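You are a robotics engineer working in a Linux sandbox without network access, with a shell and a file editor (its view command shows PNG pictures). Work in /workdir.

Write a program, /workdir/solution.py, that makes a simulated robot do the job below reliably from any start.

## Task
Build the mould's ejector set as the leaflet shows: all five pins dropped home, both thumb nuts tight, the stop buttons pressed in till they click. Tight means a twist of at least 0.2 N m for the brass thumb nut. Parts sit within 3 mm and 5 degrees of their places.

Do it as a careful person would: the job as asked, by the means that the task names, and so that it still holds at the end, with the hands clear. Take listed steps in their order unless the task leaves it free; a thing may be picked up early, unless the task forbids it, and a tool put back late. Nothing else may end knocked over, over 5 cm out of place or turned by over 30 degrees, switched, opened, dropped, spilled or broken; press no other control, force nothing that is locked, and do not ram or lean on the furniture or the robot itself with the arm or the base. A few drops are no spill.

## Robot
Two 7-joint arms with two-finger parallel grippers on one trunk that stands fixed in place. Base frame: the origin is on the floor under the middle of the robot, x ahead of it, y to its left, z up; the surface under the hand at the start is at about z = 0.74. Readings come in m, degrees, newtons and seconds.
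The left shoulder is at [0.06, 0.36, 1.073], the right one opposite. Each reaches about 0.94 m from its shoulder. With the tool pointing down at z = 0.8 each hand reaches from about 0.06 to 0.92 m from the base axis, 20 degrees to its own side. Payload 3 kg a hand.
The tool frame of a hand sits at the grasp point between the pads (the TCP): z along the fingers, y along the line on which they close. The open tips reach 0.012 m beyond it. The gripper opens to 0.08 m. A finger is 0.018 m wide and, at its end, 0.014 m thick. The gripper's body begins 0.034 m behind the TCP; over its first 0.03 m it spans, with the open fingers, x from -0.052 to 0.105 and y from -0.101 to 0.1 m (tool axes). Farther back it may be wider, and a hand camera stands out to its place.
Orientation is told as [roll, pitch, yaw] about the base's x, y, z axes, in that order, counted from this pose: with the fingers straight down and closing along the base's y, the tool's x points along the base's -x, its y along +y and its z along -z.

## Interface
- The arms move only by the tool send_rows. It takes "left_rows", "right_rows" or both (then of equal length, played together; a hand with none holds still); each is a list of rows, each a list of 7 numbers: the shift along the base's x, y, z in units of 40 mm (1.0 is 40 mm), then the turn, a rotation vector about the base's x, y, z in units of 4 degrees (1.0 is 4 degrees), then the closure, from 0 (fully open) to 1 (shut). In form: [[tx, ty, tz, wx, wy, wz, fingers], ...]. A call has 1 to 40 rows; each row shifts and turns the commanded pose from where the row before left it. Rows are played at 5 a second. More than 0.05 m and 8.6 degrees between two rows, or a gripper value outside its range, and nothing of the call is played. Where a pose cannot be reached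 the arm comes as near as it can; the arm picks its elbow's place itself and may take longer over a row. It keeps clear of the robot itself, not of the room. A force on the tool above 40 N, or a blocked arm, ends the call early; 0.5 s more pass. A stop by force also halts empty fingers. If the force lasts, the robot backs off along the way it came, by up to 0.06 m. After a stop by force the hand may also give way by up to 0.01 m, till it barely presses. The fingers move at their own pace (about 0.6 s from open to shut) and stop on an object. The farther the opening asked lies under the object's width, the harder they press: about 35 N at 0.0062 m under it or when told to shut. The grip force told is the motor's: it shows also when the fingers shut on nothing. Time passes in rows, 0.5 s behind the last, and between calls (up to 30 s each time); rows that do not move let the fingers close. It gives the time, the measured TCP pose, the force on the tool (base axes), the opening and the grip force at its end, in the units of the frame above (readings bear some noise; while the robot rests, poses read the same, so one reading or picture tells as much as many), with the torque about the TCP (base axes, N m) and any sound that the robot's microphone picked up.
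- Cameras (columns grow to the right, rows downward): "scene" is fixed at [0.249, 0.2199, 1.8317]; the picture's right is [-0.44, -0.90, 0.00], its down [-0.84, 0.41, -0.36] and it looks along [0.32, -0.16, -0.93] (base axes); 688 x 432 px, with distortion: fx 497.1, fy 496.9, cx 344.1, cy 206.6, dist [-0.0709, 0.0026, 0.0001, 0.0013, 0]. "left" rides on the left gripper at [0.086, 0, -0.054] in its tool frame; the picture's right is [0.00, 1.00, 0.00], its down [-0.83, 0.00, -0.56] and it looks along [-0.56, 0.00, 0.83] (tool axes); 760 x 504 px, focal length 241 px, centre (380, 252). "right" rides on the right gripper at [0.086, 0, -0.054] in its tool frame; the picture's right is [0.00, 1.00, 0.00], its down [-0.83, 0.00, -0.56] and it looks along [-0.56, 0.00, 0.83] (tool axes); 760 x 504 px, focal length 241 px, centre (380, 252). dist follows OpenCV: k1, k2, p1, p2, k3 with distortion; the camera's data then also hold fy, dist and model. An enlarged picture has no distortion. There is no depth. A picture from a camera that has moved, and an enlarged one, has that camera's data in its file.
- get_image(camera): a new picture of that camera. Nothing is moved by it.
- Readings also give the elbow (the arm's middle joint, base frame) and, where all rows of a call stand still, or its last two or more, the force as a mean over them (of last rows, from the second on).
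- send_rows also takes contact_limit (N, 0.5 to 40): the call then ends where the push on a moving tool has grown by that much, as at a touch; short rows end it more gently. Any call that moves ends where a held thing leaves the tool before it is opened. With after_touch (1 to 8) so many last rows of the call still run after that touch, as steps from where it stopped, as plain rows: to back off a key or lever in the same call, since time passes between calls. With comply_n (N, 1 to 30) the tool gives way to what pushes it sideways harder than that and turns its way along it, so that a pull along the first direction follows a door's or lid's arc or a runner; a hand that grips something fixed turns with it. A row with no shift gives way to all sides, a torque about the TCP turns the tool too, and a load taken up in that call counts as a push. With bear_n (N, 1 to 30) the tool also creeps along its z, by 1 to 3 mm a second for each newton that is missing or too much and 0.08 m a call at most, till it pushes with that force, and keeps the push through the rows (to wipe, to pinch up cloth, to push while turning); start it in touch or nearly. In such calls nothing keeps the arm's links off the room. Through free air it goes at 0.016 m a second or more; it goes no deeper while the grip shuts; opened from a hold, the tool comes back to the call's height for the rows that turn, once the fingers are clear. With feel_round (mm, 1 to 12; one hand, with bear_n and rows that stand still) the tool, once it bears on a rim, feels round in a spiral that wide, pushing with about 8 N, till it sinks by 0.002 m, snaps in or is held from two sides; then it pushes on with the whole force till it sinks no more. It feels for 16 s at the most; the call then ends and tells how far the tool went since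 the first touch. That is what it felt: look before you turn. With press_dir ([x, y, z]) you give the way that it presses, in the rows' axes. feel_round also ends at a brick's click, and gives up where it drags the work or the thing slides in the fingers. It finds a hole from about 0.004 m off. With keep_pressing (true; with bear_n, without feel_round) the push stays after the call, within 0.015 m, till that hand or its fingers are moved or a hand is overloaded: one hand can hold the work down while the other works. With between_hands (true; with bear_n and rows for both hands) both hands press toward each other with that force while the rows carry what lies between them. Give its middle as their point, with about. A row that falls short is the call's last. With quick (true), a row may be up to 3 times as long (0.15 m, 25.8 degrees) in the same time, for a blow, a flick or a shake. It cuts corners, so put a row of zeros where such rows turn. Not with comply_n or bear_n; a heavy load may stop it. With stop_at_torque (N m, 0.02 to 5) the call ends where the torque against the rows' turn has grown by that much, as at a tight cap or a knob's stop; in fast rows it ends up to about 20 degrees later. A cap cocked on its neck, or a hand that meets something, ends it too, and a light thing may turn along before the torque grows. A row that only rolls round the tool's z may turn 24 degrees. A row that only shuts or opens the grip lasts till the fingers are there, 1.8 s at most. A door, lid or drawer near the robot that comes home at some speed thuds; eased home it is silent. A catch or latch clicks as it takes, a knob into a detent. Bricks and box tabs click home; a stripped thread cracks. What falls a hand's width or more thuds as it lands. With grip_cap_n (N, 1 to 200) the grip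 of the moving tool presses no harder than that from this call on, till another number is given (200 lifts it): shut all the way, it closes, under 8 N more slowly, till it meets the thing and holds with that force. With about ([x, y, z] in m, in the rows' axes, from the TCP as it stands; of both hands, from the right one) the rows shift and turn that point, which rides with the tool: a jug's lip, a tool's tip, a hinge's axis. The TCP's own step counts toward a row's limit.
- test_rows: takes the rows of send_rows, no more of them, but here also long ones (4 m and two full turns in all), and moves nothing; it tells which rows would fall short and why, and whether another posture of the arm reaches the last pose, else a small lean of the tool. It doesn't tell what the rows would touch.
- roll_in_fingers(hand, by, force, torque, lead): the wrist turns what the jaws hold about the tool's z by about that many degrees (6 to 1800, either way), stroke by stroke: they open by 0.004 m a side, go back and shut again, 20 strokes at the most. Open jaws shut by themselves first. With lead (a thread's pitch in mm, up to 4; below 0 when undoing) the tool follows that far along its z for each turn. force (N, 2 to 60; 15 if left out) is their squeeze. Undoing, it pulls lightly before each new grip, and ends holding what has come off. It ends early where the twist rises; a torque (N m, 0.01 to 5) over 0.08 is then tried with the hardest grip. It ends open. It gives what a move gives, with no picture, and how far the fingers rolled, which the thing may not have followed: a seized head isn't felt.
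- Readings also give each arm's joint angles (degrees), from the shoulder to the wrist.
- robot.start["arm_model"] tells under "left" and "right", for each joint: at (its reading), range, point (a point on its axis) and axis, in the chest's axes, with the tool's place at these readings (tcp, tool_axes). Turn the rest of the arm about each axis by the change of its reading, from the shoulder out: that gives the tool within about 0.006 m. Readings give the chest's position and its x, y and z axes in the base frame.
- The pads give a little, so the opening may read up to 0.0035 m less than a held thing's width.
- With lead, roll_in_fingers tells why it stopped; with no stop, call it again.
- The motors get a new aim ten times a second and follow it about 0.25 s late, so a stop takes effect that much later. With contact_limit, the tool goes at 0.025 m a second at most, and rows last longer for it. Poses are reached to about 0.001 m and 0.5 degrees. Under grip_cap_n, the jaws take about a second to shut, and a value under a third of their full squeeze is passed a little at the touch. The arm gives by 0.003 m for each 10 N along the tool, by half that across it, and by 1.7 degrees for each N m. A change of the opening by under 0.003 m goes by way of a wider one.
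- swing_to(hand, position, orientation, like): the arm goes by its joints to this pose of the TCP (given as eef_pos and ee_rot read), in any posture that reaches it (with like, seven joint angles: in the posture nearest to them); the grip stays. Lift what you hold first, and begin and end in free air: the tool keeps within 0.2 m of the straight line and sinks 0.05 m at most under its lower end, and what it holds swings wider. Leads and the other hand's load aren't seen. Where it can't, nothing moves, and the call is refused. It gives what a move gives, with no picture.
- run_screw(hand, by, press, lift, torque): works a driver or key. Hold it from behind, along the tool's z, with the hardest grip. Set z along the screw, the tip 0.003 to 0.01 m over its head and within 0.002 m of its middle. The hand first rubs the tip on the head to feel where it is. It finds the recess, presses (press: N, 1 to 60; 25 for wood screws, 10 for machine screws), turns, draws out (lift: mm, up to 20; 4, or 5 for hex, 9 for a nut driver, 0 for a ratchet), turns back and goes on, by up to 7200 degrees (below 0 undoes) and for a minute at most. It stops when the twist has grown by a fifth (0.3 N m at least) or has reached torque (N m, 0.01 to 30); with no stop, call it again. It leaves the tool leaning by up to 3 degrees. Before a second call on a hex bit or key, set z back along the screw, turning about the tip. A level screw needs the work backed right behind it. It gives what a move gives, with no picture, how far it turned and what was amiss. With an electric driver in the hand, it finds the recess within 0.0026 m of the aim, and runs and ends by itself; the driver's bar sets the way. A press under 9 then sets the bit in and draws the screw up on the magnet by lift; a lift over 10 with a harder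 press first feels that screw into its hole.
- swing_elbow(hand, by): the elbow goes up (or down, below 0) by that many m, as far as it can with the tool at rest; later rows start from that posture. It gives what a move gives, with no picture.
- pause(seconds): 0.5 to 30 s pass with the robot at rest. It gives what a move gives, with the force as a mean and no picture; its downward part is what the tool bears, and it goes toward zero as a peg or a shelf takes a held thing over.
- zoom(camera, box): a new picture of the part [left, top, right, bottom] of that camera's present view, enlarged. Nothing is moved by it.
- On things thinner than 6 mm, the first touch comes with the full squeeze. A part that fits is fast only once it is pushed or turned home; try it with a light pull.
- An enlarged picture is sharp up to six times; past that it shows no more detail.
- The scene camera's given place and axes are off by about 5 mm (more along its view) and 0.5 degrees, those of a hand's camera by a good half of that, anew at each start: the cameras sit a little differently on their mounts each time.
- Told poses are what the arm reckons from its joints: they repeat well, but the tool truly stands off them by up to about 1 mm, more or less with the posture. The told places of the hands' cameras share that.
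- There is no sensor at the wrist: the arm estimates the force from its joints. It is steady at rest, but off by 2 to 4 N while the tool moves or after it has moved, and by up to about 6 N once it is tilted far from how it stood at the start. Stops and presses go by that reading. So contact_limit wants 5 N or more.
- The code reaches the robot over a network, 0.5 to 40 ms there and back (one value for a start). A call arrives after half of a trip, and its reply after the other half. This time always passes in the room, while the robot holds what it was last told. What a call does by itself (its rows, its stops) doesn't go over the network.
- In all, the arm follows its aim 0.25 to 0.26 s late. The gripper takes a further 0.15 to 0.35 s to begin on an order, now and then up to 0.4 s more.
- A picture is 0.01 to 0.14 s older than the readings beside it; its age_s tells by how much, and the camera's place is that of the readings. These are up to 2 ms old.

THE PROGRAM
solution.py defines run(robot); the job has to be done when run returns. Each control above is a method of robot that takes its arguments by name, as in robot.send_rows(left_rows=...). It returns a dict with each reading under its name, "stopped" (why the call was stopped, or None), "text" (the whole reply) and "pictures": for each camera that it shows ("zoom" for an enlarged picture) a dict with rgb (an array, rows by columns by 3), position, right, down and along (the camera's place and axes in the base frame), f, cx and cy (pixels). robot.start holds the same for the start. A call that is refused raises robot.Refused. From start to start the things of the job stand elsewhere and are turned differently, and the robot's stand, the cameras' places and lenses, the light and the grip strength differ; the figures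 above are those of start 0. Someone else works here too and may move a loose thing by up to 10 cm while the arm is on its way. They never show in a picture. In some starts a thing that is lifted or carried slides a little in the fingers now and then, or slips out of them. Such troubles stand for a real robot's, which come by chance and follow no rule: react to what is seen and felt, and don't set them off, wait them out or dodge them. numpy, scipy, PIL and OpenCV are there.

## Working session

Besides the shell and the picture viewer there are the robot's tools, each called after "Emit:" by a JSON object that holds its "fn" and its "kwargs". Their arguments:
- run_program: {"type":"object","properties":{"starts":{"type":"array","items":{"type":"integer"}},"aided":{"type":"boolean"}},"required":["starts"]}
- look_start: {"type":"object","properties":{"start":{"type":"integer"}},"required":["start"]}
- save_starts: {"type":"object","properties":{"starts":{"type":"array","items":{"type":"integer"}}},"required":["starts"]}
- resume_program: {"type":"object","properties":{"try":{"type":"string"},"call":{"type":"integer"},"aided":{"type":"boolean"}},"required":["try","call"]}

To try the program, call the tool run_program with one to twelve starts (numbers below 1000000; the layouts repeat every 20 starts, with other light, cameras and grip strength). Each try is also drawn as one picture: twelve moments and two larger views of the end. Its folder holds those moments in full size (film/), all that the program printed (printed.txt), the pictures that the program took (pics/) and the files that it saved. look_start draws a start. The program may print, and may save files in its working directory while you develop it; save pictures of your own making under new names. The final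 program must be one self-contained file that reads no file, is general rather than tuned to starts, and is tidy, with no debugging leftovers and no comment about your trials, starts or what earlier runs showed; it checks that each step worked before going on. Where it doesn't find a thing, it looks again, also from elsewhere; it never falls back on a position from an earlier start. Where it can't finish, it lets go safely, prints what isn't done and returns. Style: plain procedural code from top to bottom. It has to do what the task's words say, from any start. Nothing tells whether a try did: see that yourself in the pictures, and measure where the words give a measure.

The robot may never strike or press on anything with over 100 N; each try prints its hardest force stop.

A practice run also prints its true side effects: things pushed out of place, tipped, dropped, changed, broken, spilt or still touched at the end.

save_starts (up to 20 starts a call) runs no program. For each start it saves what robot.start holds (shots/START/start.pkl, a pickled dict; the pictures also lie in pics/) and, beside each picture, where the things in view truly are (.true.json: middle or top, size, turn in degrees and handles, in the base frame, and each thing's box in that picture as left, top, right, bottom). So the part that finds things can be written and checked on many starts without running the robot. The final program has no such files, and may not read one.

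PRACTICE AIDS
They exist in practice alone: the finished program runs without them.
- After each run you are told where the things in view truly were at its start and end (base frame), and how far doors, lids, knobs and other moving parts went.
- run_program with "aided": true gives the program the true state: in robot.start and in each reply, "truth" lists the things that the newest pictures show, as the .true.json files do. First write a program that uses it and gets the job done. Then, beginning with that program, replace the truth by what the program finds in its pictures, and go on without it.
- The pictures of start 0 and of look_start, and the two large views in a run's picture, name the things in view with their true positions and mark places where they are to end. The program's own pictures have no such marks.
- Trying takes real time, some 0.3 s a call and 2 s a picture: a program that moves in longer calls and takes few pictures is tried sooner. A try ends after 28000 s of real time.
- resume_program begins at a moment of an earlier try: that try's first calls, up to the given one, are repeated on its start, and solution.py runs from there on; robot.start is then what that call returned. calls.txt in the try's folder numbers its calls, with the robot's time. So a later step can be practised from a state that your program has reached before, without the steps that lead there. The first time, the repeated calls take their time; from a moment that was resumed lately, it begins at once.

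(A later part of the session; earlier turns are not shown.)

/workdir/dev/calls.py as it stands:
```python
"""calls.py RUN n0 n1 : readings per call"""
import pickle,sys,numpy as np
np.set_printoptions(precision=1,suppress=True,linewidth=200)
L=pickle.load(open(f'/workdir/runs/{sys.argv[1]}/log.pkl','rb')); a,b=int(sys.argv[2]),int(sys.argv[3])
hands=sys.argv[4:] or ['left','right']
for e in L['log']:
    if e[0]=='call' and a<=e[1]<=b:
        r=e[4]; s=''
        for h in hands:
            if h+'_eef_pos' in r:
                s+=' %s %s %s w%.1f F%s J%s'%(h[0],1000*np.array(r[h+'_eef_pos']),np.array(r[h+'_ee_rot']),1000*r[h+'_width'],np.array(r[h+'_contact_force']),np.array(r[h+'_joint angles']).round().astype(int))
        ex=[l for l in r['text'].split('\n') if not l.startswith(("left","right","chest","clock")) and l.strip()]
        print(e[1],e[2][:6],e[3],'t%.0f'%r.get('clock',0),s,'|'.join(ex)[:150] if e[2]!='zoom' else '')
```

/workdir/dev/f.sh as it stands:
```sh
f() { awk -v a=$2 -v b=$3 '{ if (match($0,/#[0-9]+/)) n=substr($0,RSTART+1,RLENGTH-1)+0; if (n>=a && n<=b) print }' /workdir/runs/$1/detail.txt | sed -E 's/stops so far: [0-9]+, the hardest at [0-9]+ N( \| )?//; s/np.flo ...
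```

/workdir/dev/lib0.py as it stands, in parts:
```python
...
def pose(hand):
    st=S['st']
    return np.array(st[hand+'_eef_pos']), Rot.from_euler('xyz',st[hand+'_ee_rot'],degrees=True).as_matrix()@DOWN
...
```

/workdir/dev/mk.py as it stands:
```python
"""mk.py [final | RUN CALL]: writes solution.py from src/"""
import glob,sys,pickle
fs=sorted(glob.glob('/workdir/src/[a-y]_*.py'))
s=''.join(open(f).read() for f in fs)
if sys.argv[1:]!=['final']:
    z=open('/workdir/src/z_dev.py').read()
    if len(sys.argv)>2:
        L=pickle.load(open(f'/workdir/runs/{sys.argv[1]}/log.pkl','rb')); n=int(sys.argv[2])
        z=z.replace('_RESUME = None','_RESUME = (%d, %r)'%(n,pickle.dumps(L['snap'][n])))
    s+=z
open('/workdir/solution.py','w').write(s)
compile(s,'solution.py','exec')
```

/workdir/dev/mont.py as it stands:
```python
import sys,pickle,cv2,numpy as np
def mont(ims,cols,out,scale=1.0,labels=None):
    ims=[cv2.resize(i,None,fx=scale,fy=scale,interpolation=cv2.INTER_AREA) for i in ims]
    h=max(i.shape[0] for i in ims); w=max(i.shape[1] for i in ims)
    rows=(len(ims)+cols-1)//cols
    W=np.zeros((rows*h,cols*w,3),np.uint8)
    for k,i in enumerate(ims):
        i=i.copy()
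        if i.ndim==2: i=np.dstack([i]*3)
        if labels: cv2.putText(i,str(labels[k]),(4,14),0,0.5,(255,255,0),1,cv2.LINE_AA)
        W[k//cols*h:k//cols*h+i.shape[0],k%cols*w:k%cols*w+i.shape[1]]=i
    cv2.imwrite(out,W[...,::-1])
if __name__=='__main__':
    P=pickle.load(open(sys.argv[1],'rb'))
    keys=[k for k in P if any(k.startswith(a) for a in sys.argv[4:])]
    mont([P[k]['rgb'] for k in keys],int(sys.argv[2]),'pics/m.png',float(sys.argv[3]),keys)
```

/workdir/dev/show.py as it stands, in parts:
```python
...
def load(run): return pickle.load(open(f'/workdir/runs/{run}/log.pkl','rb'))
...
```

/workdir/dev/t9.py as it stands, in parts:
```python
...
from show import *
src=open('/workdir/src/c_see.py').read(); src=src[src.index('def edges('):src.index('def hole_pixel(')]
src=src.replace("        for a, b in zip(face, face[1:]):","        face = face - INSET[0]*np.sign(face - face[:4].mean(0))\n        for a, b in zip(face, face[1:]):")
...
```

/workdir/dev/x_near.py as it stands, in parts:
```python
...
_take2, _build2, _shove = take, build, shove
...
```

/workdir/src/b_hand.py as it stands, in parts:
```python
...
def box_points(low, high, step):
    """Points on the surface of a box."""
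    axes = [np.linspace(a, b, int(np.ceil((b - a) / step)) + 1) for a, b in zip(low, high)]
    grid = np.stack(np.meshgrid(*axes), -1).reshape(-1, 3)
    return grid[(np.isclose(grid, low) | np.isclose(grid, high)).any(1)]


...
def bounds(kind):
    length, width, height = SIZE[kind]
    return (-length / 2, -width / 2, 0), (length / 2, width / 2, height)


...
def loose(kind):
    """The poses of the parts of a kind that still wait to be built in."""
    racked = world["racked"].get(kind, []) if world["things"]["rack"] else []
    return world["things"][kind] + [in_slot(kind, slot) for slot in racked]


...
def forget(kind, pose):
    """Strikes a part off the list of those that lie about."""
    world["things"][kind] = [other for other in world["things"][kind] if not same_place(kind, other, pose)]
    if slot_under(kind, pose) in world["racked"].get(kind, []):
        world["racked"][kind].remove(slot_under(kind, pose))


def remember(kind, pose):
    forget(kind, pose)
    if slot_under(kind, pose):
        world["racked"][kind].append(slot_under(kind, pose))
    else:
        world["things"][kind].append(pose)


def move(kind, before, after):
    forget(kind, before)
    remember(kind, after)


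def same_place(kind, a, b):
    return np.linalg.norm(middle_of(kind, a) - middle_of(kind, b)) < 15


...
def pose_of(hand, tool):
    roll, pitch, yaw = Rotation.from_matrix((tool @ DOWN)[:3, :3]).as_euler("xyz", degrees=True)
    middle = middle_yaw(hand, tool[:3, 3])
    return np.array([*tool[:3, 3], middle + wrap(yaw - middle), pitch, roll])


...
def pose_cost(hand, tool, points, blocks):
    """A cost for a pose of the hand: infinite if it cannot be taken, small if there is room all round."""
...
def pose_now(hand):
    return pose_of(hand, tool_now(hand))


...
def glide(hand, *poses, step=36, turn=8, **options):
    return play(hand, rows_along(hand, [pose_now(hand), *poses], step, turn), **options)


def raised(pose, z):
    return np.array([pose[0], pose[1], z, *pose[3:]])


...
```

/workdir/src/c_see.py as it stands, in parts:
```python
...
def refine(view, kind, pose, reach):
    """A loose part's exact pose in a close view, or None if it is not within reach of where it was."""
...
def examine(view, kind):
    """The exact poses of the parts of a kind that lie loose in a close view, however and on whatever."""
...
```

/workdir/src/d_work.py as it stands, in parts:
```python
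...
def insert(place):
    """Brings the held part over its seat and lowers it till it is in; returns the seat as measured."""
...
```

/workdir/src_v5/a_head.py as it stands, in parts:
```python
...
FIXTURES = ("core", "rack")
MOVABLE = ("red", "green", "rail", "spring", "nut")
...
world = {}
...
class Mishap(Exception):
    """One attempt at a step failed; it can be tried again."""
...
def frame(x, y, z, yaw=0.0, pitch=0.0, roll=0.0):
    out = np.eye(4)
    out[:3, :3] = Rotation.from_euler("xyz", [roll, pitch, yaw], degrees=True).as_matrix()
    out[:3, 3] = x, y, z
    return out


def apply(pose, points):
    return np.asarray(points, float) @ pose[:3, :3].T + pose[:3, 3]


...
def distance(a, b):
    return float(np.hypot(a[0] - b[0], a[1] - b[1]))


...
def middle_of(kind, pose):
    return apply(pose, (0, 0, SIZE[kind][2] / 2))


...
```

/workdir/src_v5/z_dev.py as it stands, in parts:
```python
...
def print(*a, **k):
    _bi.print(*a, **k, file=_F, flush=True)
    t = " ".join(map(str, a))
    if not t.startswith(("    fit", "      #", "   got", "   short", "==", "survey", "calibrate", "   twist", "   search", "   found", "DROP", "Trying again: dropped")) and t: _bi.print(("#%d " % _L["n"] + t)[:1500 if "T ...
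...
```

```bash
cd /workdir; . dev/f.sh; f 040_start66 405 420; python3 dev/calls.py 040_start66 409 418 right; python3 dev/calls.py 040_start66 409 418 left | head -3; echo; f 040_start69 415 436; grep -n "stopped in" runs/040_start69/detail.txt | cut -c1-250; echo; f 040_start73 30 86
```

```text
      #405 send_rows the right tool went since the first touch: [0.0027, 0.0, -0.0054] | stopped in row 3 (right hand): it sank and bears again, or is held from two sides
   short 3.2 True [0.9, -0.5, 1.8]
   short 0.3 True [-1.1, -0.5, 0.8]
Stopped: 32 is not a number from 1 to 30. Not built in: button, rail, rail.
calls 419 cpu 27 built 12
409 test_r {} t0  every row is in reach
410 send_r {} t609  r [ 502.7 -239.4  806.4] [ 0.4 -0.1 99.6] w14.4 F[1.  0.4 0.1] J[ 17  17  -2 144   2  19 -86] 
411 send_r {} t610  r [ 503.4 -238.3  815.1] [  0.1   0.4 100. ] w14.4 F[-0.8  1.4  0.1] J[ 18  16  -2 145   1  20 -85] 
412 send_r {} t611  r [ 503.3 -238.4  815.2] [-0.3  0.2 99.5] w14.4 F[-1.8  1.4  0.7] J[ 18  16  -2 145   1  19 -85] 
413 send_r {} t612  r [ 502.3 -238.8  814.1] [-0.3  0.2 99.5] w14.4 F[-0.7  2.   1.8] J[ 18  16  -2 145   1  19 -85] 
414 send_r {} t613  r [ 502.7 -239.2  815.3] [ 0.1  0.1 99.9] w14.4 F[0.2 0.  0.3] J[ 17  15  -2 145   1  20 -86] 
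415 send_r {} t614  r [ 503.1 -238.7  814.8] [  0.1   0.1 100. ] w14.4 F[-0.5  1.   0. ] J[ 17  16  -2 145   1  20 -86] 
416 send_r {'contact_limit': 8} t616  r [ 502.9 -238.1  795.2] [  0.1   0.1 100. ] w14.4 F[-1.1 -0.5  0.8] J[ 17  19  -2 144   1  17 -86] stopped in row 7 (right hand): the force on the tool changed by as much as was asked; the commanded pose now lies on the row's line, as far along as t
417 send_r {} t617  r [ 502.9 -238.1  795.2] [ 0.1  0.1 99.9] w26.2 F[-0.6  0.1  0.4] J[ 17  19  -2 144   1  17 -86] 
418 send_r {} t619  r [ 502.7 -238.2  834.9] [  0.1   0.1 100. ] w26.2 F[-0.4  0.8 -1.2] J[ 17  12  -2 145   1  23 -85] 
409 test_r {} t0  every row is in reach
410 send_r {} t609  l [ 430.5  519.5 1080.6] [-0.1 -0.1  0. ] w65.6 F[ 1.  -0.7 -0.1] J[ 28 -38 -46 142 -28  69   0] 
411 send_r {} t610  l [ 430.6  519.4 1080.6] [-0.1 -0.1  0. ] w65.6 F[ 0.9  0.4 -0.3] J[ 28 -38 -46 142 -28  69   0] 

   got #418 left [490.2 501.9 826.  -12.7   0.    0. ] w 17.9
      #420 send_rows stopped in row 11 (left hand): the held thing left the tool
Trying again: the rail slipped out of the fingers
   search #420 rail [473. 394. 865.]
    fit #422 rail [ 0.48 -0.03  0.  ] [ 0.    0.   -0.74] share 0.89 [530.5 337.2 740. ] 0.1s
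    fit #422 rail [-1.34  0.15  0.  ] [ 0.   0.  -0.8] share 0.49 [520.3 325.4 740. ] 0.1s
    fit #422 rail [-0.64  0.03 -0.  ] [ 0.    0.   -0.79] share 0.44 [533.  369.7 740. ] 0.1s
    fit #422 rail [-1.05  1.25  0.  ] [0.   0.   1.17] share 0.21 [511.  348.1 740. ] 0.1s
    fit #422 rail [-0.92 -0.01 -0.  ] [ 0.   0.  -2.5] share 0.32 [475.1 427.2 740. ] 0.1s
    fit #422 rail [ 0.68 -0.38  0.  ] [0.   0.   0.16] share 0.24 [516.3 406.4 740. ] 0.1s
    fit #422 rail [ 0.34 -0.24  0.  ] [ 0.    0.   -0.35] share 1.00 [428.4 358.2 749. ] 0.1s
    fit #422 rail [ 1.06 -0.27  0.  ] [0.   0.   0.12] share 0.68 [178.1 415.7 749. ] 0.1s
    fit #422 rail [-1.16 -3.63  0.  ] [ 0.    0.   -0.34] share 0.51 [177.1 298.4 749. ] 0.1s
    fit #422 rail [-0.98 -0.83  0.  ] [0.   0.   0.06] share 0.70 [177.3 315.6 749. ] 0.1s
    fit #422 rail [-0.7  0.2  0. ] [ 0.    0.   -0.49] share 0.63 [177.5 332.2 749. ] 0.1s
    fit #422 rail [-0.67  1.19  0.  ] [ 0.    0.   -0.47] share 0.67 [177.6 345.2 749. ] 0.1s
    fit #422 rail [ 2.93 -0.55  0.  ] [ 0.    0.   -0.76] share 0.50 [491.9 340.6 815. ] 0.1s
    fit #422 rail [-0.76  1.57  0.  ] [0.   0.   0.03] share 0.36 [499.8 388.5 815. ] 0.1s
    fit #422 rail [-0.71 -0.31  0.  ] [ 0.    0.   -0.93] share 0.57 [517.1 372.1 815. ] 0.1s
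    fit #422 rail [0.82 1.38 0.  ] [ 0.    0.   -0.06] share 0.50 [333.7 423.6 815. ] 0.1s
    fit #422 rail [0.57 0.64 0.  ] [0.   0.   0.12] share 0.50 [321.4 424.1 815. ] 0.1s
    fit #422 rail [-0.06  0.67  0.  ] [0.   0.   1.39] share 0.50 [511.1 416.1 815. ] 0.1s
   found #422 [('lying', ([440., 387., 749.])), ('upright', ([531., 337., 771.]))]
    fit #424 rail [-0.15 -0.11  0.  ] [ 0.    0.   -0.13] share 1.00 [428.2 358.1 749. ] 0.1s
   got plan #424 rail left rest lying [440. 387. 749.] cost 19 aside
    fit #427 rail [ 1.33 -1.    0.  ] [ 0.    0.   -0.03] share 0.50 [429.5 357.1 749. ] 0.1s
    fit #427 refine rail None
Trying again: the rail is not where it was
   search #427 rail [440. 387. 749.]
    fit #429 rail [-0.13  0.62  0.  ] [ 0.    0.   -0.78] share 0.96 [530.8 337.7 740. ] 0.1s
    fit #429 rail [0.39 1.22 0.  ] [0.   0.   1.19] share 0.47 [540.9 350.3 740. ] 0.1s
    fit #429 rail [-0.33  0.37  0.  ] [ 0.    0.   -0.76] share 0.49 [521.  325.5 740. ] 0.1s
    fit #429 rail [-0.01  1.9   0.  ] [ 0.    0.   -2.35] share 0.21 [263.3 381.  740. ] 0.1s
    fit #429 rail [-1.46 -1.16  0.  ] [0.   0.   0.07] share 0.36 [260.7 367.2 740. ] 0.1s
    fit #429 rail [-2.74  3.39  0.  ] [0.   0.   0.01] share 0.29 [260.6 360.9 740. ] 0.1s
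    fit #429 rail [0.03 0.37 0.  ] [ 0.    0.   -0.48] share 0.95 [428.8 358.7 749. ] 0.1s
    fit #429 rail [-0.99 -1.43  0.  ] [0.   0.   0.07] share 0.39 [175.6 414.5 749. ] 0.1s
    fit #429 rail [-0.92 -1.5   0.  ] [ 0.    0.   -0.18] share 0.39 [175.7 281.2 749. ] 0.1s
    fit #429 rail [-0.87  3.4   0.  ] [ 0.    0.   -0.22] share 0.38 [175.7 299.3 749. ] 0.1s
    fit #429 rail [-0.85 -3.05  0.  ] [ 0.    0.   -0.13] share 0.35 [175.7 310.9 749. ] 0.1s
    fit #429 rail [-0.94 -1.45  0.  ] [0.   0.   0.22] share 0.41 [175.7 205.7 749. ] 0.1s
    fit #429 rail [ 2.49 -0.23  0.  ] [ 0.    0.   -0.84] share 0.45 [481.5 337.3 815. ] 0.1s
    fit #429 rail [1.32 2.79 0.  ] [0.  0.  3.9] share 0.36 [325.2 472.9 815. ] 0.1s
    fit #429 rail [0.88 0.28 0.  ] [0.   0.   2.14] share 0.50 [289.1 420.  815. ] 0.1s
    fit #429 rail [-1.75 -0.15  0.  ] [ 0.    0.   -1.86] share 0.39 [316.3 418.4 815. ] 0.1s
    fit #429 rail [ 1.55 -2.21  0.  ] [ 0.    0.   -0.77] share 0.50 [507.  368.9 815. ] 0.1s
    fit #429 rail [-0.5   0.77  0.  ] [0.   0.   0.12] share 0.41 [306.8 419.3 815. ] 0.1s
   found #429 [('upright', ([531., 338., 771.])), ('lying', ([441., 387., 749.]))]
    fit #431 rail [-0.06 -0.22  0.  ] [0.   0.   0.11] share 0.99 [428.8 358.5 749. ] 0.1s
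   got plan #431 rail left rest lying [441. 387. 749.] cost 19 aside
    fit #434 rail [1.26 0.44 0.  ] [ 0.    0.   -0.16] share 0.50 [430. 359. 749.] 0.1s
    fit #434 refine rail None
Trying again: the rail is not where it was
   search #434 rail [441. 387. 749.]
    fit #436 rail [-0.06  0.47  0.  ] [ 0.    0.   -0.43] share 0.90 [531.  337.8 740. ] 0.1s
    fit #436 rail [0.28 1.21 0.  ] [ 0.    0.   -0.83] share 0.47 [541.  350.6 740. ] 0.1s
    fit #436 rail [-0.62  0.21  0.  ] [ 0.    0.   -0.73] share 0.49 [520.9 325.6 740. ] 0.1s
    fit #436 rail [0.6  1.86 0.  ] [ 0.    0.   -2.49] share 0.22 [264.1 382.4 740. ] 0.1s
    fit #436 rail [-2.35 -2.5   0.  ] [0.   0.   0.09] share 0.35 [261.1 367.3 740. ] 0.1s
    fit #436 rail [-2.41  1.85  0.  ] [0.   0.   0.05] share 0.33 [261.1 358.4 740. ] 0.1s
    fit #436 rail [0.2  0.25 0.  ] [ 0.    0.   -0.48] share 1.00 [429.  358.9 749. ] 0.1s
    fit #436 rail [-0.74 -0.51  0.  ] [0.   0.   0.18] share 0.39 [175.9 415.6 749. ] 0.1s
    fit #436 rail [-0.53  0.19  0.  ] [ 0.    0.   -0.22] share 0.38 [176.1 283.1 749. ] 0.1s
    fit #436 rail [0. 0. 0.] [0. 0. 0.] share 0.00 [176.6 292.6 749. ] 0.1s
    fit #436 rail [0.82 2.73 0.  ] [0.   0.   0.31] share 0.35 [178.6 211.3 749. ] 0.1s
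    fit #436 rail [-0.65  0.07  0.  ] [ 0.    0.   -0.06] share 0.39 [175.9 241.  749. ] 0.1s
    fit #436 rail [ 1.94 -0.83  0.  ] [ 0.    0.   -0.81] share 0.50 [482.3 338.1 815. ] 0.1s
    fit #436 rail [-0.96  1.1   0.  ] [ 0.    0.   -1.78] share 0.39 [317.2 419.9 815. ] 0.1s
    fit #436 rail [1.54 0.03 0.  ] [0.   0.   2.17] share 0.57 [289.9 421.2 815. ] 0.1s
    fit #436 rail [0.77 2.05 0.  ] [0.   0.   1.27] share 0.43 [326.  473.5 815. ] 0.1s
    fit #436 rail [ 2.09 -1.68  0.  ] [ 0.   0.  -0.9] share 0.48 [507.7 369.6 815. ] 0.1s
    fit #436 rail [0.1  0.32 0.  ] [0.   0.   0.08] share 0.41 [307.6 420.3 815. ] 0.1s
   found #436 [('lying', ([441., 388., 749.])), ('upright', ([531., 338., 771.]))]
112:      #314 send_rows the right tool went since the first touch: [-0.0009, -0.0016, -0.0045] | stopped in row 3 (right hand): it sank and bears again, or is held from two sides; the commanded pose is now the measured one
123:      #373 send_rows stops so far: 1, the hardest at 40 N | stopped in row 1 (right hand): the force on the tool passed its limit at 40 N (the readings are from after the stop); the commanded pose is now the measured one
134:      #384 send_rows heard: snap | stops so far: 1, the hardest at 40 N | stopped in row 6 (right hand): the force on the tool changed by as much as was asked; the commanded pose now lies on the row's line, as far along as the tool got
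159:      #404 send_rows heard: snap | stops so far: 1, the hardest at 40 N | stopped in row 7 (right hand): the force on the tool changed by as much as was asked; the commanded pose now lies on the row's line, as far along as the tool got
178:      #420 send_rows stops so far: 1, the hardest at 40 N | stopped in row 11 (left hand): the held thing left the tool; the commanded pose is now the measured one

== spring (70, 0, 813.0)  #31 t=53
    fit #33 refine spring [-2.79  5.38  0.  ]
   got plan #33 spring right rest upright [426.  15. 755.] cost 8 
    fit #36 refine spring None
Trying again: the spring is not where it was
   search #36 spring [426.  15. 755.]
   found #38 [('upright', ([483., -62., 755.])), ('upright', ([ 291., -234.,  755.]))]
    fit #40 refine spring [-6.09  3.88  0.  ]
   got plan #40 spring right rest upright [ 285. -230.  755.] cost 10 
    fit #43 refine spring [0.38 1.36 0.  ]
   got #48 right [ 285.7 -228.8  794.7   19.6   12.1   -0.3] w 18.6
    fit #51 core [ 0.46  0.85 -1.04] [ 0.  0. -0.] share 0.86 [548.5 -21.3 739. ] 0.4s
   short 6.2 True [1.8, -0.8, 2.6]
   twist check spring [(([-0.12,  0.6 ,  0.77]), (0.12))]
== spring (-70, 0, 813.0)  #61 t=91
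    fit #63 refine spring None
Trying again: the spring is not where it was
   search #63 spring [483. -62. 755.]
   found #73 [('upright', ([486., -63., 755.]))]
    fit #75 refine spring [3.01 0.07 0.  ]
      #79 send_rows stopped in row 8 (right hand): passed its limit at 40 N (the readings are from after the stop)
    fit #83 core [-0.32 -0.41  0.  ] [0.   0.   0.21] share 0.90 [553.5 -22.1 740. ] 0.2s
    fit #83 core [-0.97 -0.61  0.  ] [0.   0.   0.34] share 0.31 [561.3  56.9 740. ] 0.2s
    fit #83 core [-0.14  0.56  0.  ] [0.   0.   0.12] share 0.35 [ 545.3 -101.5  740. ] 0.2s
    fit #83 core [-2.71  0.6   0.  ] [0.   0.   2.42] share 0.15 [539.1  18.5 740. ] 0.2s
    fit #85 refine spring [-0.28  0.25  0.  ]
Stopped: there is no room to take the spring. Not built in: spring, red, pin, pin, pin, pin, sprue, green, nut, nut, button, button, rail, rail.
calls 86 cpu 70 built 1
```

View /workdir/runs/040_start71/film.png

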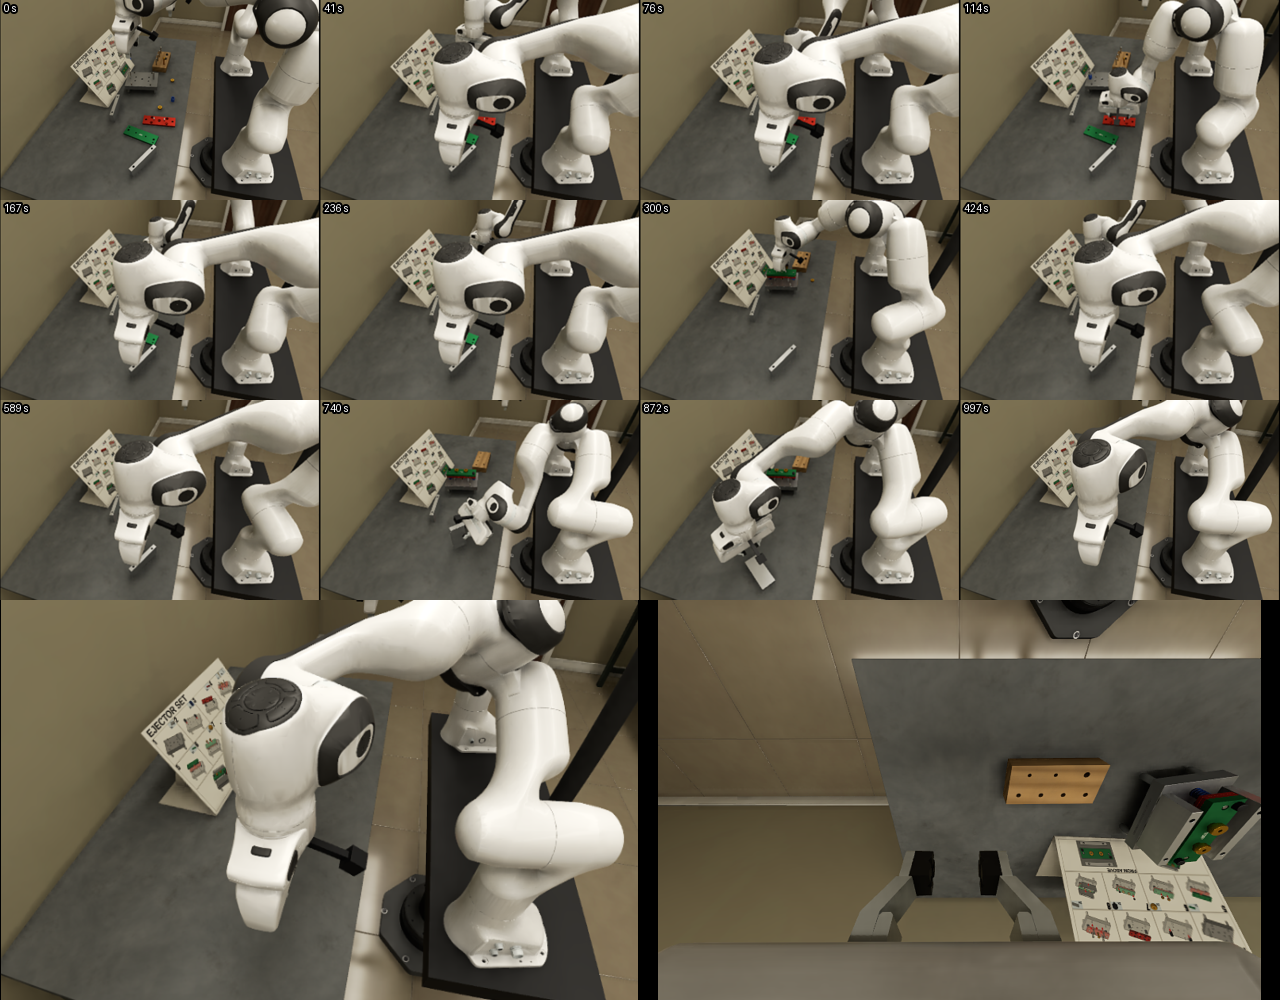

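```bash
cd /workdir; . dev/f.sh; f 040_start66 392 408; python3 dev/calls.py 040_start66 398 409 right; python3 dev/calls.py 040_start69 368 375 right;  python3 dev/show.py 040_start69 2 0.7 424 427; cp pics/m.png pics/m1.png; python3 dev/show.py 040_start73 2 0.7 63 75; python3 -c "
import cv2,numpy as np
a,b=cv2.imread('pics/m1.png'),cv2.imread('pics/m.png'); cv2.imwrite('pics/m.png',np.r_[a,b])"
```

```text
    fit #394 button [ 0.5  -0.31  0.  ] [ 0.  0. -0.] share 0.87 [ 502.9 -238.3  771. ] 0.1s
   got #398 right [ 503.  -238.8  820.1   99.8    0.1    0. ] w 14.4
   short 8.9 True [0.0, 0.5, 1.7]
      #405 send_rows the right tool went since the first touch: [0.0027, 0.0, -0.0054] | stopped in row 3 (right hand): it sank and bears again, or is held from two sides
   short 3.2 True [0.9, -0.5, 1.8]
   short 0.3 True [-1.1, -0.5, 0.8]
Stopped: 32 is not a number from 1 to 30. Not built in: button, rail, rail.
calls 419 cpu 27 built 12
398 send_r {} t589  r [ 503.  -238.8  820.1] [ 0.   0.1 99.8] w14.4 F[ 0.8  1.2 -2.2] J[ 18  15  -2 145   2  20 -86] 
399 test_r {} t0  every row is in reach
400 send_r {} t593  r [422.4   6.4 902.4] [ 0.   0.1 99.8] w14.1 F[-0.2  0.8  0.5] J[ 33  10  13 134  -4  36 -52] 
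401 zoom {'camera': 'right', 'box': [251, 179, 538, 370]} t0  
402 send_r {} t594  r [422.1   7.3 899.3] [ 0.   0.1 99.3] w14.1 F[ 0.7 -0.6  1.2] J[ 33  10  12 134  -4  36 -51] 
403 send_r {} t595  r [422.    7.1 898.1] [ 0.   0.1 99.3] w14.1 F[0.5 1.  0.7] J[ 33  10  12 134  -4  36 -51] 
404 send_r {'contact_limit': 8} t596  r [422.8   7.2 890.5] [ 0.   0.1 99.3] w16.0 F[0.  0.5 1.7] J[ 36  11   9 134  -3  35 -52] stopped in row 5 (right hand): the force on the tool changed by as much as was asked; the commanded pose now lies on the row's line, as far along as t
405 send_r {'bear_n': 8, 'feel_round': 4, 'press_dir': [0, 0, -1]} t601  r [425.    7.1 884.8] [-0.5 -0.1 98.9] w16.0 F[ 0.9 -0.5  1.8] J[ 36  12   8 134  -4  33 -51] the right tool went since the first touch: [0.0027, 0.0, -0.0054]|stopped in row 3 (right hand): it sank and bears again, or is held from two sides; t
406 send_r {'bear_n': 14} t603  r [424.6   7.5 880.7] [-0.7 -0.2 98.9] w15.0 F[-3.  -1.4 12.7] J[ 36  13   9 134  -4  32 -51] 
407 send_r {'bear_n': 22} t605  r [425.1   7.9 880.2] [-0.8 -0.2 98.9] w15.0 F[-6.2 -3.8 22.2] J[ 36  13   8 134  -4  32 -51] 
409 test_r {} t0  every row is in reach
368 test_r {} t0  every row is in reach
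369 send_r {} t547  r [ 499.2 -266.8  819.1] [ -0.1   0.  -31. ] w31.9 F[0.5 0.7 0.5] J[  9  14   3 147  -2  20  45] 
370 zoom {'camera': 'right', 'box': [312, 236, 444, 324]} t0  
371 send_r {} t548  r [ 498.7 -267.3  806.9] [ -0.1   0.  -31.6] w31.9 F[-1.3  1.5  1.1] J[  9  16   2 146  -2  18  45] 
372 send_r {'contact_limit': 8} t549  r [ 499.5 -267.6  794.7] [  0.4   0.2 -31.1] w31.9 F[-0.1  1.   0.6] J[  8  18   3 146  -2  16  44] 
373 send_r {} t550  r [ 500.2 -267.   795.7] [  0.3   0.2 -31.1] w14.4 F[-0.6  0.8  0.3] J[  8  18   3 146  -2  16  44] stops so far: 1, the hardest at 40 N|stopped in row 1 (right hand): the force on the tool passed its limit at 40 N (the readings are from after the st
374 send_r {} t552  r [ 499.8 -267.2  820.4] [  0.4   0.2 -31.1] w14.4 F[ 0.6  1.3 -2.5] J[  8  14   3 147  -1  20  44] stops so far: 1, the hardest at 40 N
375 test_r {} t0  every row is in reach
```

View /workdir/pics/m.png

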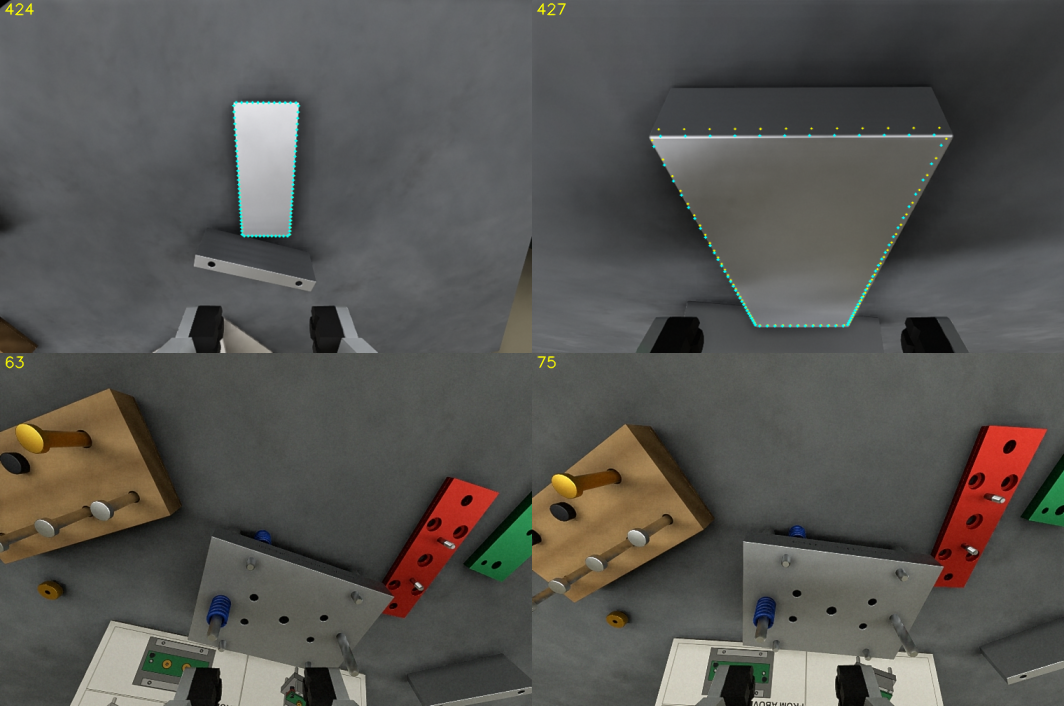

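```bash
cd /workdir; grep -E "fit #(401|38[0-9]|37[0-9]) green" runs/040_start66/detail.txt; grep -A12 "== button (73" runs/040_start66/detail.txt | cut -c1-150 | tail -7; python3 dev/show.py 040_start66 2 0.85 394 401; python3 - <<'E'
import pickle,glob,re,numpy as np
# all button insertions: first contact, widths
for f in sorted(glob.glob('/workdir/runs/0[234]*/detail.txt')):
    t=open(f).read()
    for blk in re.split(r'== ',t)[1:]:
        if blk.startswith('button'):
            sh=re.findall(r'short (\S+)',blk); 
            if sh and (len(sh)>1 or float(sh[0])>6) and 'dropped' not in blk and 'DROP' not in blk: print(f.split('/')[-2],sh,'snap' in blk, re.findall(r'first touch: (\[[^\]]*\])',blk))
E
```

```text
    fit #379 green [-0.58  0.02  0.68] [ 0.    0.   -0.22] share 0.62 [490.1 -23.1 855.7] 0.1s
    fit #401 green [-0.19  0.93 -0.29] [ 0.    0.   -0.25] share 0.96 [490.5 -22.2 854.7] 0.1s
    fit #379 green [-0.58  0.02  0.68] [ 0.    0.   -0.22] share 0.62 [490.1 -23.1 855.7] 0.1s
      #386 send_rows heard: snap | stopped in row 7 (right hand): the force on the tool changed by as much as was asked; the commanded pose now lies o
   short -0.7 True [0.0, 1.2, 1.0]
    fit #389 button [-0.9  -0.11  0.  ] [0. 0. 0.] share 0.78 [558.6 -52.6 858. ] 0.1s
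   twist check button [-0.9  -0.11  0.  ] 0.78 True
== button (-73, 16.5, 858.0)  #389 t=579
    fit #391 rack [-0.74 -3.59  0.  ] [0.   0.   0.06] share 1.00 [ 527.2 -228.9  740. ] 0.2s
025_start24 ['button', 'feel'] True ['[-0.0018, -0.003, -0.0086]']
025_start24 ['button', 'feel'] True ['[0.0017, 0.0027, -0.0087]']
025_start34 ['button', 'feel'] True ['[0.0027, -0.0014, -0.0084]']
025_start34 ['button', 'feel'] True ['[-0.0038, 0.0015, -0.0083]']
025_start39 ['button', 'feel'] True ['[-0.0029, 0.0009, -0.0086]']
025_start39 ['button', 'feel'] True ['[0.0029, 0.0005, -0.0086]']
027_start32 ['8.3', '-0.5'] True ['[-0.0005, 0.0025, -0.0084]']
030_start35 ['-0.2', '-0.8'] True []
035_start1 ['-0.1', '-1.2'] True []
035_start7 ['0.2', '2.6', '-2.2'] True ['[-0.0018, 0.0019, -0.0044]']
040_start66 ['8.9', '3.2', '0.3'] False ['[0.0027, 0.0, -0.0054]']
```

View /workdir/pics/m.png

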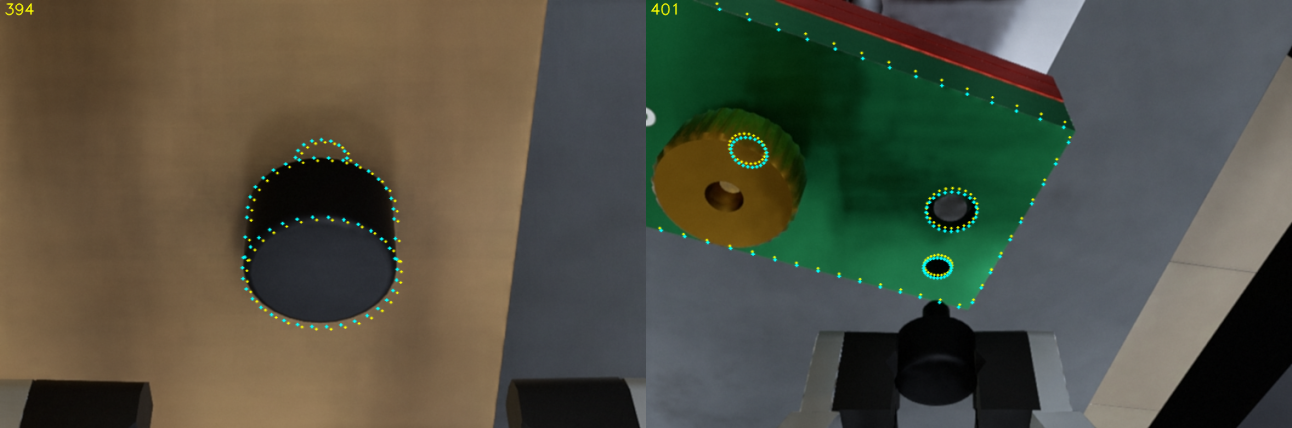

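```bash
cd /workdir; python3 dev/calls.py 040_start73 76 81 right | cut -c1-140; python3 - <<'E'
import pickle,glob,re,numpy as np
np.set_printoptions(precision=1,suppress=True,linewidth=200)
for f in sorted(glob.glob('/workdir/runs/03[6-9]*/log.pkl')):
    L=pickle.load(open(f,'rb')); C=[e for e in L['log'] if e[0]=='call' and 'left_eef_pos' in e[4]]
    for a,b in zip(C,C[1:]):
        if a[3].get('contact_limit')==8 and not b[3] and b[2]=='send_rows':
            for h in ('left','right'):
                d=1000*(np.array(b[4][h+'_eef_pos'])-a[4][h+'_eef_pos'])
                if np.hypot(*d[:2])>8 and abs(d[2])<4 and 790<1000*b[4][h+'_eef_pos'][2]<830:
                    print(f.split('/')[-2],b[1],h,d,np.array(b[4][h+'_ee_rot']),'w%.0f'%(1000*b[4][h+'_width']),np.array(b[4][h+'_contact_force']),b[4]['stopped'])
E
ls runs/040_start73/film
```

```text
76 test_r {} t0  every row is in reach
77 send_r {} t152  r [458.8 -13.9 843.5] [  0.  -24.1  85.1] w0.0 F[ 1.3 -2.   1.7] J[  0  23  41 140  30   7 -78] 
78 send_r {'contact_limit': 8} t155  r [458.7 -14.  810. ] [  0.  -24.1  85. ] w0.0 F[ 0.8 -0.5  4. ] J[  1  29  38 139  28   2 -79] 
79 send_r {} t157  r [468.5 -13.2 811.9] [  0.1 -23.8  85.3] w6.5 F[-0.4 -1.3  0.6] J[  2  29  37 137  27   4 -78] stops so far: 1, the hard
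80 send_r {} t158  r [468.  -13.6 810.6] [  0.2 -23.9  85.1] w0.0 F[2.6 0.1 0.2] J[  2  29  37 138  27   4 -78] stops so far: 1, the hardest
81 send_r {} t161  r [467.  -13.7 910.9] [  0.2 -23.9  85.1] w0.0 F[ 2.1 -1.8 -0.1] J[ -4  12  44 140  32  18 -76] stops so far: 1, the hard
038_start11 271 right [-3.7 35.8  1.4] [ -0.3 -23.3  98.8] w70 [ 0.  -2.5  3.6] stopped in row 14 (right hand): the force on the tool passed its limit at 40 N (the readings are from after the stop); the commanded pose is now the measured one
038_start11 307 left [11.7  0.1 -0.9] [  -0.2   23.3 -171.7] w70 [-1.6  2.3  0.8] stopped in row 8 (left hand): the force on the tool passed its limit at 40 N (the readings are from after the stop); the commanded pose is now the measured one
038_start11 319 left [14.2 -0.9 -0.4] [  -0.5   23.3 -172.2] w70 [-25.9  -1.8  -1. ] None
038_start12 240 left [-4.5 38.6  3.8] [  0.2  22.9 -87. ] w70 [  3.7 -22.   -1.3] None
038_start12 543 right [-0.4 40.  -1.4] [  0.  -23.1  92.2] w70 [  2.6 -23.7  -1.2] None
038_start13 495 right [39.9 -0.1 -0.5] [ -0.2 -23.3  -4.9] w70 [-20.9   1.   -0.8] None
038_start14 240 right [41.  -2.3 -0.3] [  0.   23.4 174.4] w70 [-22.6   3.5   0.9] None
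038_start14 633 left [ -2.1 -36.6  -1.3] [  0.1 -23.1 -95.1] w70 [ 3.  20.6  0.9] None
039_start63 420 right [12.6 40.5 -0.1] [ -0.1 -23.8  76.7] w70 [  0.5 -17.6  -2.3] None
00_0s.png
01_12s.png
02_28s.png
03_42s.png
04_53s.png
05_67s.png
06_84s.png
07_96s.png
08_111s.png
09_149s.png
10_171s.png
11_189s.png
```

```bash
cd /workdir; cat > dev/ed.py <<'E'
def sub(f,a,b):
    f='/workdir/src/'+{'A':'a_head','B':'b_hand','C':'c_see','D':'d_work','Z':'z_dev'}[f]+'.py'
    s=open(f).read(); assert s.count(a)==1,(f,a,s.count(a)); open(f,'w').write(s.replace(a,b))
E
python3 - <<'E'
import sys; sys.path.insert(0,'dev')
from ed import sub
sub('D','(14, 22, 32)','(14, 22, 30)')
sub('D','''        except Mishap as mishap:
            print("Trying again:", mishap)''','''        except (Mishap, world["robot"].Refused) as mishap:
            print("Trying again:", mishap)''')
sub('C','''    """A loose part's exact pose. If it is not there as thought, notes what the view shows instead."""
    seen = refine(view, kind, pose, reach)
    forget(kind, pose)
    for found in examine(view, kind) if seen is None else [seen]:
        remember(kind, found)
''','''    """A loose part's exact pose. If it is not there as thought, notes what the view shows instead.

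    A part that has been doubted, looked for and found in the same place again is trusted.
    """
    seen = refine(view, kind, pose, reach)
    forget(kind, pose)
    shown = examine(view, kind) if seen is None else [seen]
    if abs(middle_of(kind, pose) - world["doubted"]).max() < 5 and not any(same_place(kind, pose, other) for other in shown):
        shown.append(pose)
    for found in shown:
        remember(kind, found)
''')
sub('C','''        world["lost_at"] = middle_of(kind, pose)
        raise Mishap("the %s is not where it was" % kind)''','''        world["lost_at"] = world["doubted"] = middle_of(kind, pose)
        world["failed"].append((view["hand"], view["tool"]))
        raise Mishap("the %s is not where it was" % kind)''')
sub('D','''    target = pose_of(hand, pose @ way["tool"])
    glide(hand, raised(target, top + 18))''','''    target, world["doubted"] = pose_of(hand, pose @ way["tool"]), np.zeros(3)
    glide(hand, raised(target, top + 18))''')
sub('D','failed=[], pushed=[],','failed=[], pushed_from={}, doubted=np.zeros(3),')
sub('A','''FREE_STANDING = FIXTURES + MOVABLE
''','''FREE_STANDING = FIXTURES + MOVABLE
LEEWAY = {"core": 90, "rack": 45}  # how far a fixture may be slid from where it stood
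''')
sub('D','''            for far in range(20, min(room, 50 if kind in FIXTURES else 230), 25):
                if cost < np.inf:
''','''            for far in range(18, room, 25):
                if cost < np.inf and distance(pose[:3, 3] + far * line, origin) < LEEWAY.get(kind, np.inf):
''')
sub('D','''                cost = max(cost, pose_cost(hand, frame(*12 * line) @ tool, points, beside))
''','''                cost = max(cost, pose_cost(hand, frame(*12 * line) @ tool, points, beside)) + turn % 180 / 6
''')
sub('D','''    body, found = apply(pose, box_points(*bounds(kind), 15)), []
''','''    body, origin, found = apply(pose, box_points(*bounds(kind), 15)), world["pushed_from"].get(kind, pose)[:, 3], []
''')
sub('D','''    things = [(name, other) for name in FIXTURES for other in loose(name)
              if name not in world["pushed"] and distance(other[:, 3], pose[:, 3]) < 280]
''','''    things = [(name, other) for name in FIXTURES for other in loose(name) if distance(other[:, 3], pose[:, 3]) < 280]
''')
sub('D','''    if glide(hand, start, step=3, contact_limit=8):
        glide(hand, start + (push["far"] + 5) * line, step=4)
        moved = max((pose_now(hand) - start) @ line - 5, 0)
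        move(kind, push["pose"], frame(*moved * push["line"]) @ push["pose"])
        world["pushed"].append(kind)
        glide(hand, pose_now(hand) - 5 * line, step=4)
    else:
        world["failed"].append((hand, push["tool"]))
''','''    end = start + (push["far"] + 5) * line
    beside = glide(hand, start, step=3, contact_limit=8)
    if not (beside and glide(hand, start + 15 * line, step=2) and glide(hand, end, step=4)):
        world["failed"].append((hand, push["tool"]))
    if beside:
        moved = max((pose_now(hand) - start) @ line - 5, 0)
        move(kind, push["pose"], frame(*moved * push["line"]) @ push["pose"])
        world["pushed_from"].setdefault(kind, push["pose"])
        glide(hand, pose_now(hand) - 15 * line, step=4)
''')
E
grep -n "pushed" dev/*.py src/*.py | grep -v "^src/d_work" | cut -c1-160; cat dev/x_near.py
```

```text
dev/t11.py:9:    layout(s); world['pushed']=[]; world['things']=copy.deepcopy(snaps[s]['things']); world['built']=STEPS[:n]
dev/t11.py:24:            q=frame(*u['far']*u['line'])@u['pose']; move(u['kind'],u['pose'],q); world['pushed'].append(u['kind']); seq.append('push-'+u['kind'])
dev/t35.py:6:    run,n,kind=a.split(':'); run=run.replace('s','_start'); L=load(run); setworld(L,int(n)); world['pushed']=[]
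dev/x_near.py:7:    print("   got pushed", [middle_of(push["kind"], p).round() for p in loose(push["kind"])])
dev/x_near.py:25:    _X["step"] = (kind, place); world["pushed"] = []

# ---- experiment: parts are let fall close to the core
_X = {"done": []}
_take2, _build2, _shove = take, build, shove
def shove(push):
    print("PUSH", push["kind"], push["hand"], push["far"], push["line"].round(2)[:2], pose_of(push["hand"], push["tool"]).round(), push["opening"]); _shove(push)
    print("   got pushed", [middle_of(push["kind"], p).round() for p in loose(push["kind"])])
def take(way):
    _take2(way)
    kind, hand = way["kind"], way["hand"]
    if kind in __DROPS__ and kind == _X["step"][0] and not way["goals"] and kind not in _X["done"]:
        _X["done"].append(kind)
        core = world["things"]["core"][0]; rng = np.random.default_rng(int(abs(core[0, 3]) * 100) + len(_X["done"]) + __SEED__)
        for _ in range(3000):
            a = rng.uniform(0, 6.28); c = core[:2, 3] + rng.uniform(70, 150) * np.array([np.cos(a), np.sin(a)])
            p = frame(*c, TABLE, rng.uniform(0, 360)); g = gaps(apply(p, box_points(*bounds(kind), 8)), obstacles()[1:])
            if not (3 < g.min() and g[0] < (8 if kind in ROUND else 35) and 420 < c[0] < core[0, 3] + 60): continue
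            h = clear_of_all(hand, holding_at(p, 5))
            if strain(hand, tool_of(h)) < 3 and (_ > 300 or kind in ROUND or way_for(kind, p, seat(_X["step"][1])) is None): break
        travel(hand, h); world["held"] = None; set_opening(hand, way["wide"]); stay(hand, 5)
        glide(hand, raised(pose_now(hand), h[2] + 50))
        world["lost_at"] = h[:3]; print("DROP", kind, h.round())
        raise Mishap("dropped")
def build(kind, place):
    _X["step"] = (kind, place); world["pushed"] = []
    if _X.get("skip") and kind != "rail": return
    try:
        _build2(kind, place)
    except Trouble as t:
        print("TROUBLE", t)
        if world["held"]: put_back()
        _X["skip"] = _X.get("skip") or kind in ("spring", "red", "green")
        STEPS.remove((kind, place)); STEPS.insert(0, ("leaflet", (0, 0, 0)))
```

```bash
cd /workdir; python3 - <<'E'
import sys; sys.path.insert(0,'dev')
from ed import sub
sub('D','glide(hand, pose_now(hand) - 15 * line, step=4)','glide(hand, pose_now(hand) - min(moved + 5, 15) * line, step=4)')
sub('Z','_refine = refine\n','''_shove = shove
def shove(push):
    print("PUSH", push["kind"], push["hand"], push["far"], push["line"].round(2)[:2], pose_of(push["hand"], push["tool"]).round(), push["opening"]); _shove(push)
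    print("   got pushed", [middle_of(push["kind"], p).round() for p in loose(push["kind"])])
_refine = refine
''')
E
sed -i 's/world\["pushed"\] = \[\]/world["pushed_from"] = {}/; /^def shove/,+2d; s/_take2, _build2, _shove = take, build, shove/_take2, _build2 = take, build/' dev/x_near.py
sed -i "s/world\['pushed'\]=\[\]/world['pushed_from']={}/; s/world\['pushed'\].append(u\['kind'\])/world['pushed_from'].setdefault(u['kind'],u['pose'])/" dev/t11.py dev/t35.py
python3 dev/mk.py 040_start73 61; grep -n "^ *6[0-2]\b" runs/040_start73/calls.txt | cut -c1-150
```

```text
60:60 91.2 s send_rows
61:61 91.2 s zoom
62:62 96.1 s send_rows
```

Emit:
{"fn": "resume_program", "kwargs": {"try": "040_start73", "call": 61}}

```text
start 73: the program ran to its end; ended at 843 s after 459 calls; force stops 1, the hardest at 40 N; side effects: none; picture: runs/041_start73/film.png
truly, at the start (base frame, m): mould core plate middle [0.549, -0.022, 0.803], turned -95.0 degrees; ejector pin middle [0.469, -0.19, 0.79], turned -60.0 degrees; ejector pin middle [0.493, -0.234, 0.79], turned -60.0 degrees; ejector pin middle [0.518, -0.277, 0.79], turned -60.0 degrees; ejector pin middle [0.543, -0.321, 0.79], turned -60.0 degrees; bronze sprue pin middle [0.433, -0.228, 0.79], turned -60.0 degrees; die spring middle [0.426, 0.015, 0.755], turned 129.0 degrees; spacer rail middle [0.326, 0.35, 0.771], turned -42.0 degrees; die spring middle [0.286, -0.229, 0.755], turned 101.0 degrees; spacer rail middle [0.631, 0.313, 0.771], turned 125.0 degrees; red retainer plate middle [0.464, 0.134, 0.757], turned 0.0 degrees; green back plate middle [0.378, 0.229, 0.746], turned -7.0 degrees; brass thumb nut middle [0.626, -0.317, 0.747], turned -51.0 degrees; black stop button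 middle [0.465, -0.285, 0.78], turned -60.0 degrees; brass thumb nut middle [0.286, -0.037, 0.747], turned 108.0 degrees; black stop button middle [0.492, -0.332, 0.78], turned -60.0 degrees
truly, at the end (base frame, m): mould core plate middle [0.573, -0.025, 0.803], turned -94.0 degrees; ejector pin middle [0.554, -0.064, 0.811], turned -4.0 degrees; spacer rail middle [0.518, -0.021, 0.844], turned -94.0 degrees; die spring middle [0.568, -0.094, 0.828], turned 81.0 degrees; spacer rail middle [0.628, -0.029, 0.844], turned 86.0 degrees; red retainer plate middle [0.574, -0.025, 0.86], turned 86.0 degrees; green back plate middle [0.573, -0.025, 0.861], turned -94.0 degrees; brass thumb nut middle [0.576, 0.002, 0.874], turned -49.0 degrees; black stop button middle [0.595, 0.046, 0.867], turned -64.0 degrees; brass thumb nut middle [0.572, -0.052, 0.874], turned 71.0 degrees; black stop button middle [0.551, -0.097, 0.867], turned 6.0 degrees; pin block middle [0.485, -0.267, 0.76], turned -60.0 degrees
#63 Trying again: the spring is not where it was
#75 PUSH core right 43 [ 1.   -0.09] [458. -14. 811.  85. -24.   0.] 0
#86 PUSH core left 18 [ 1.   -0.09] [473. -14. 811. -95.  24.   0.] 0
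#520 calls 520 cpu 100 built 15
```

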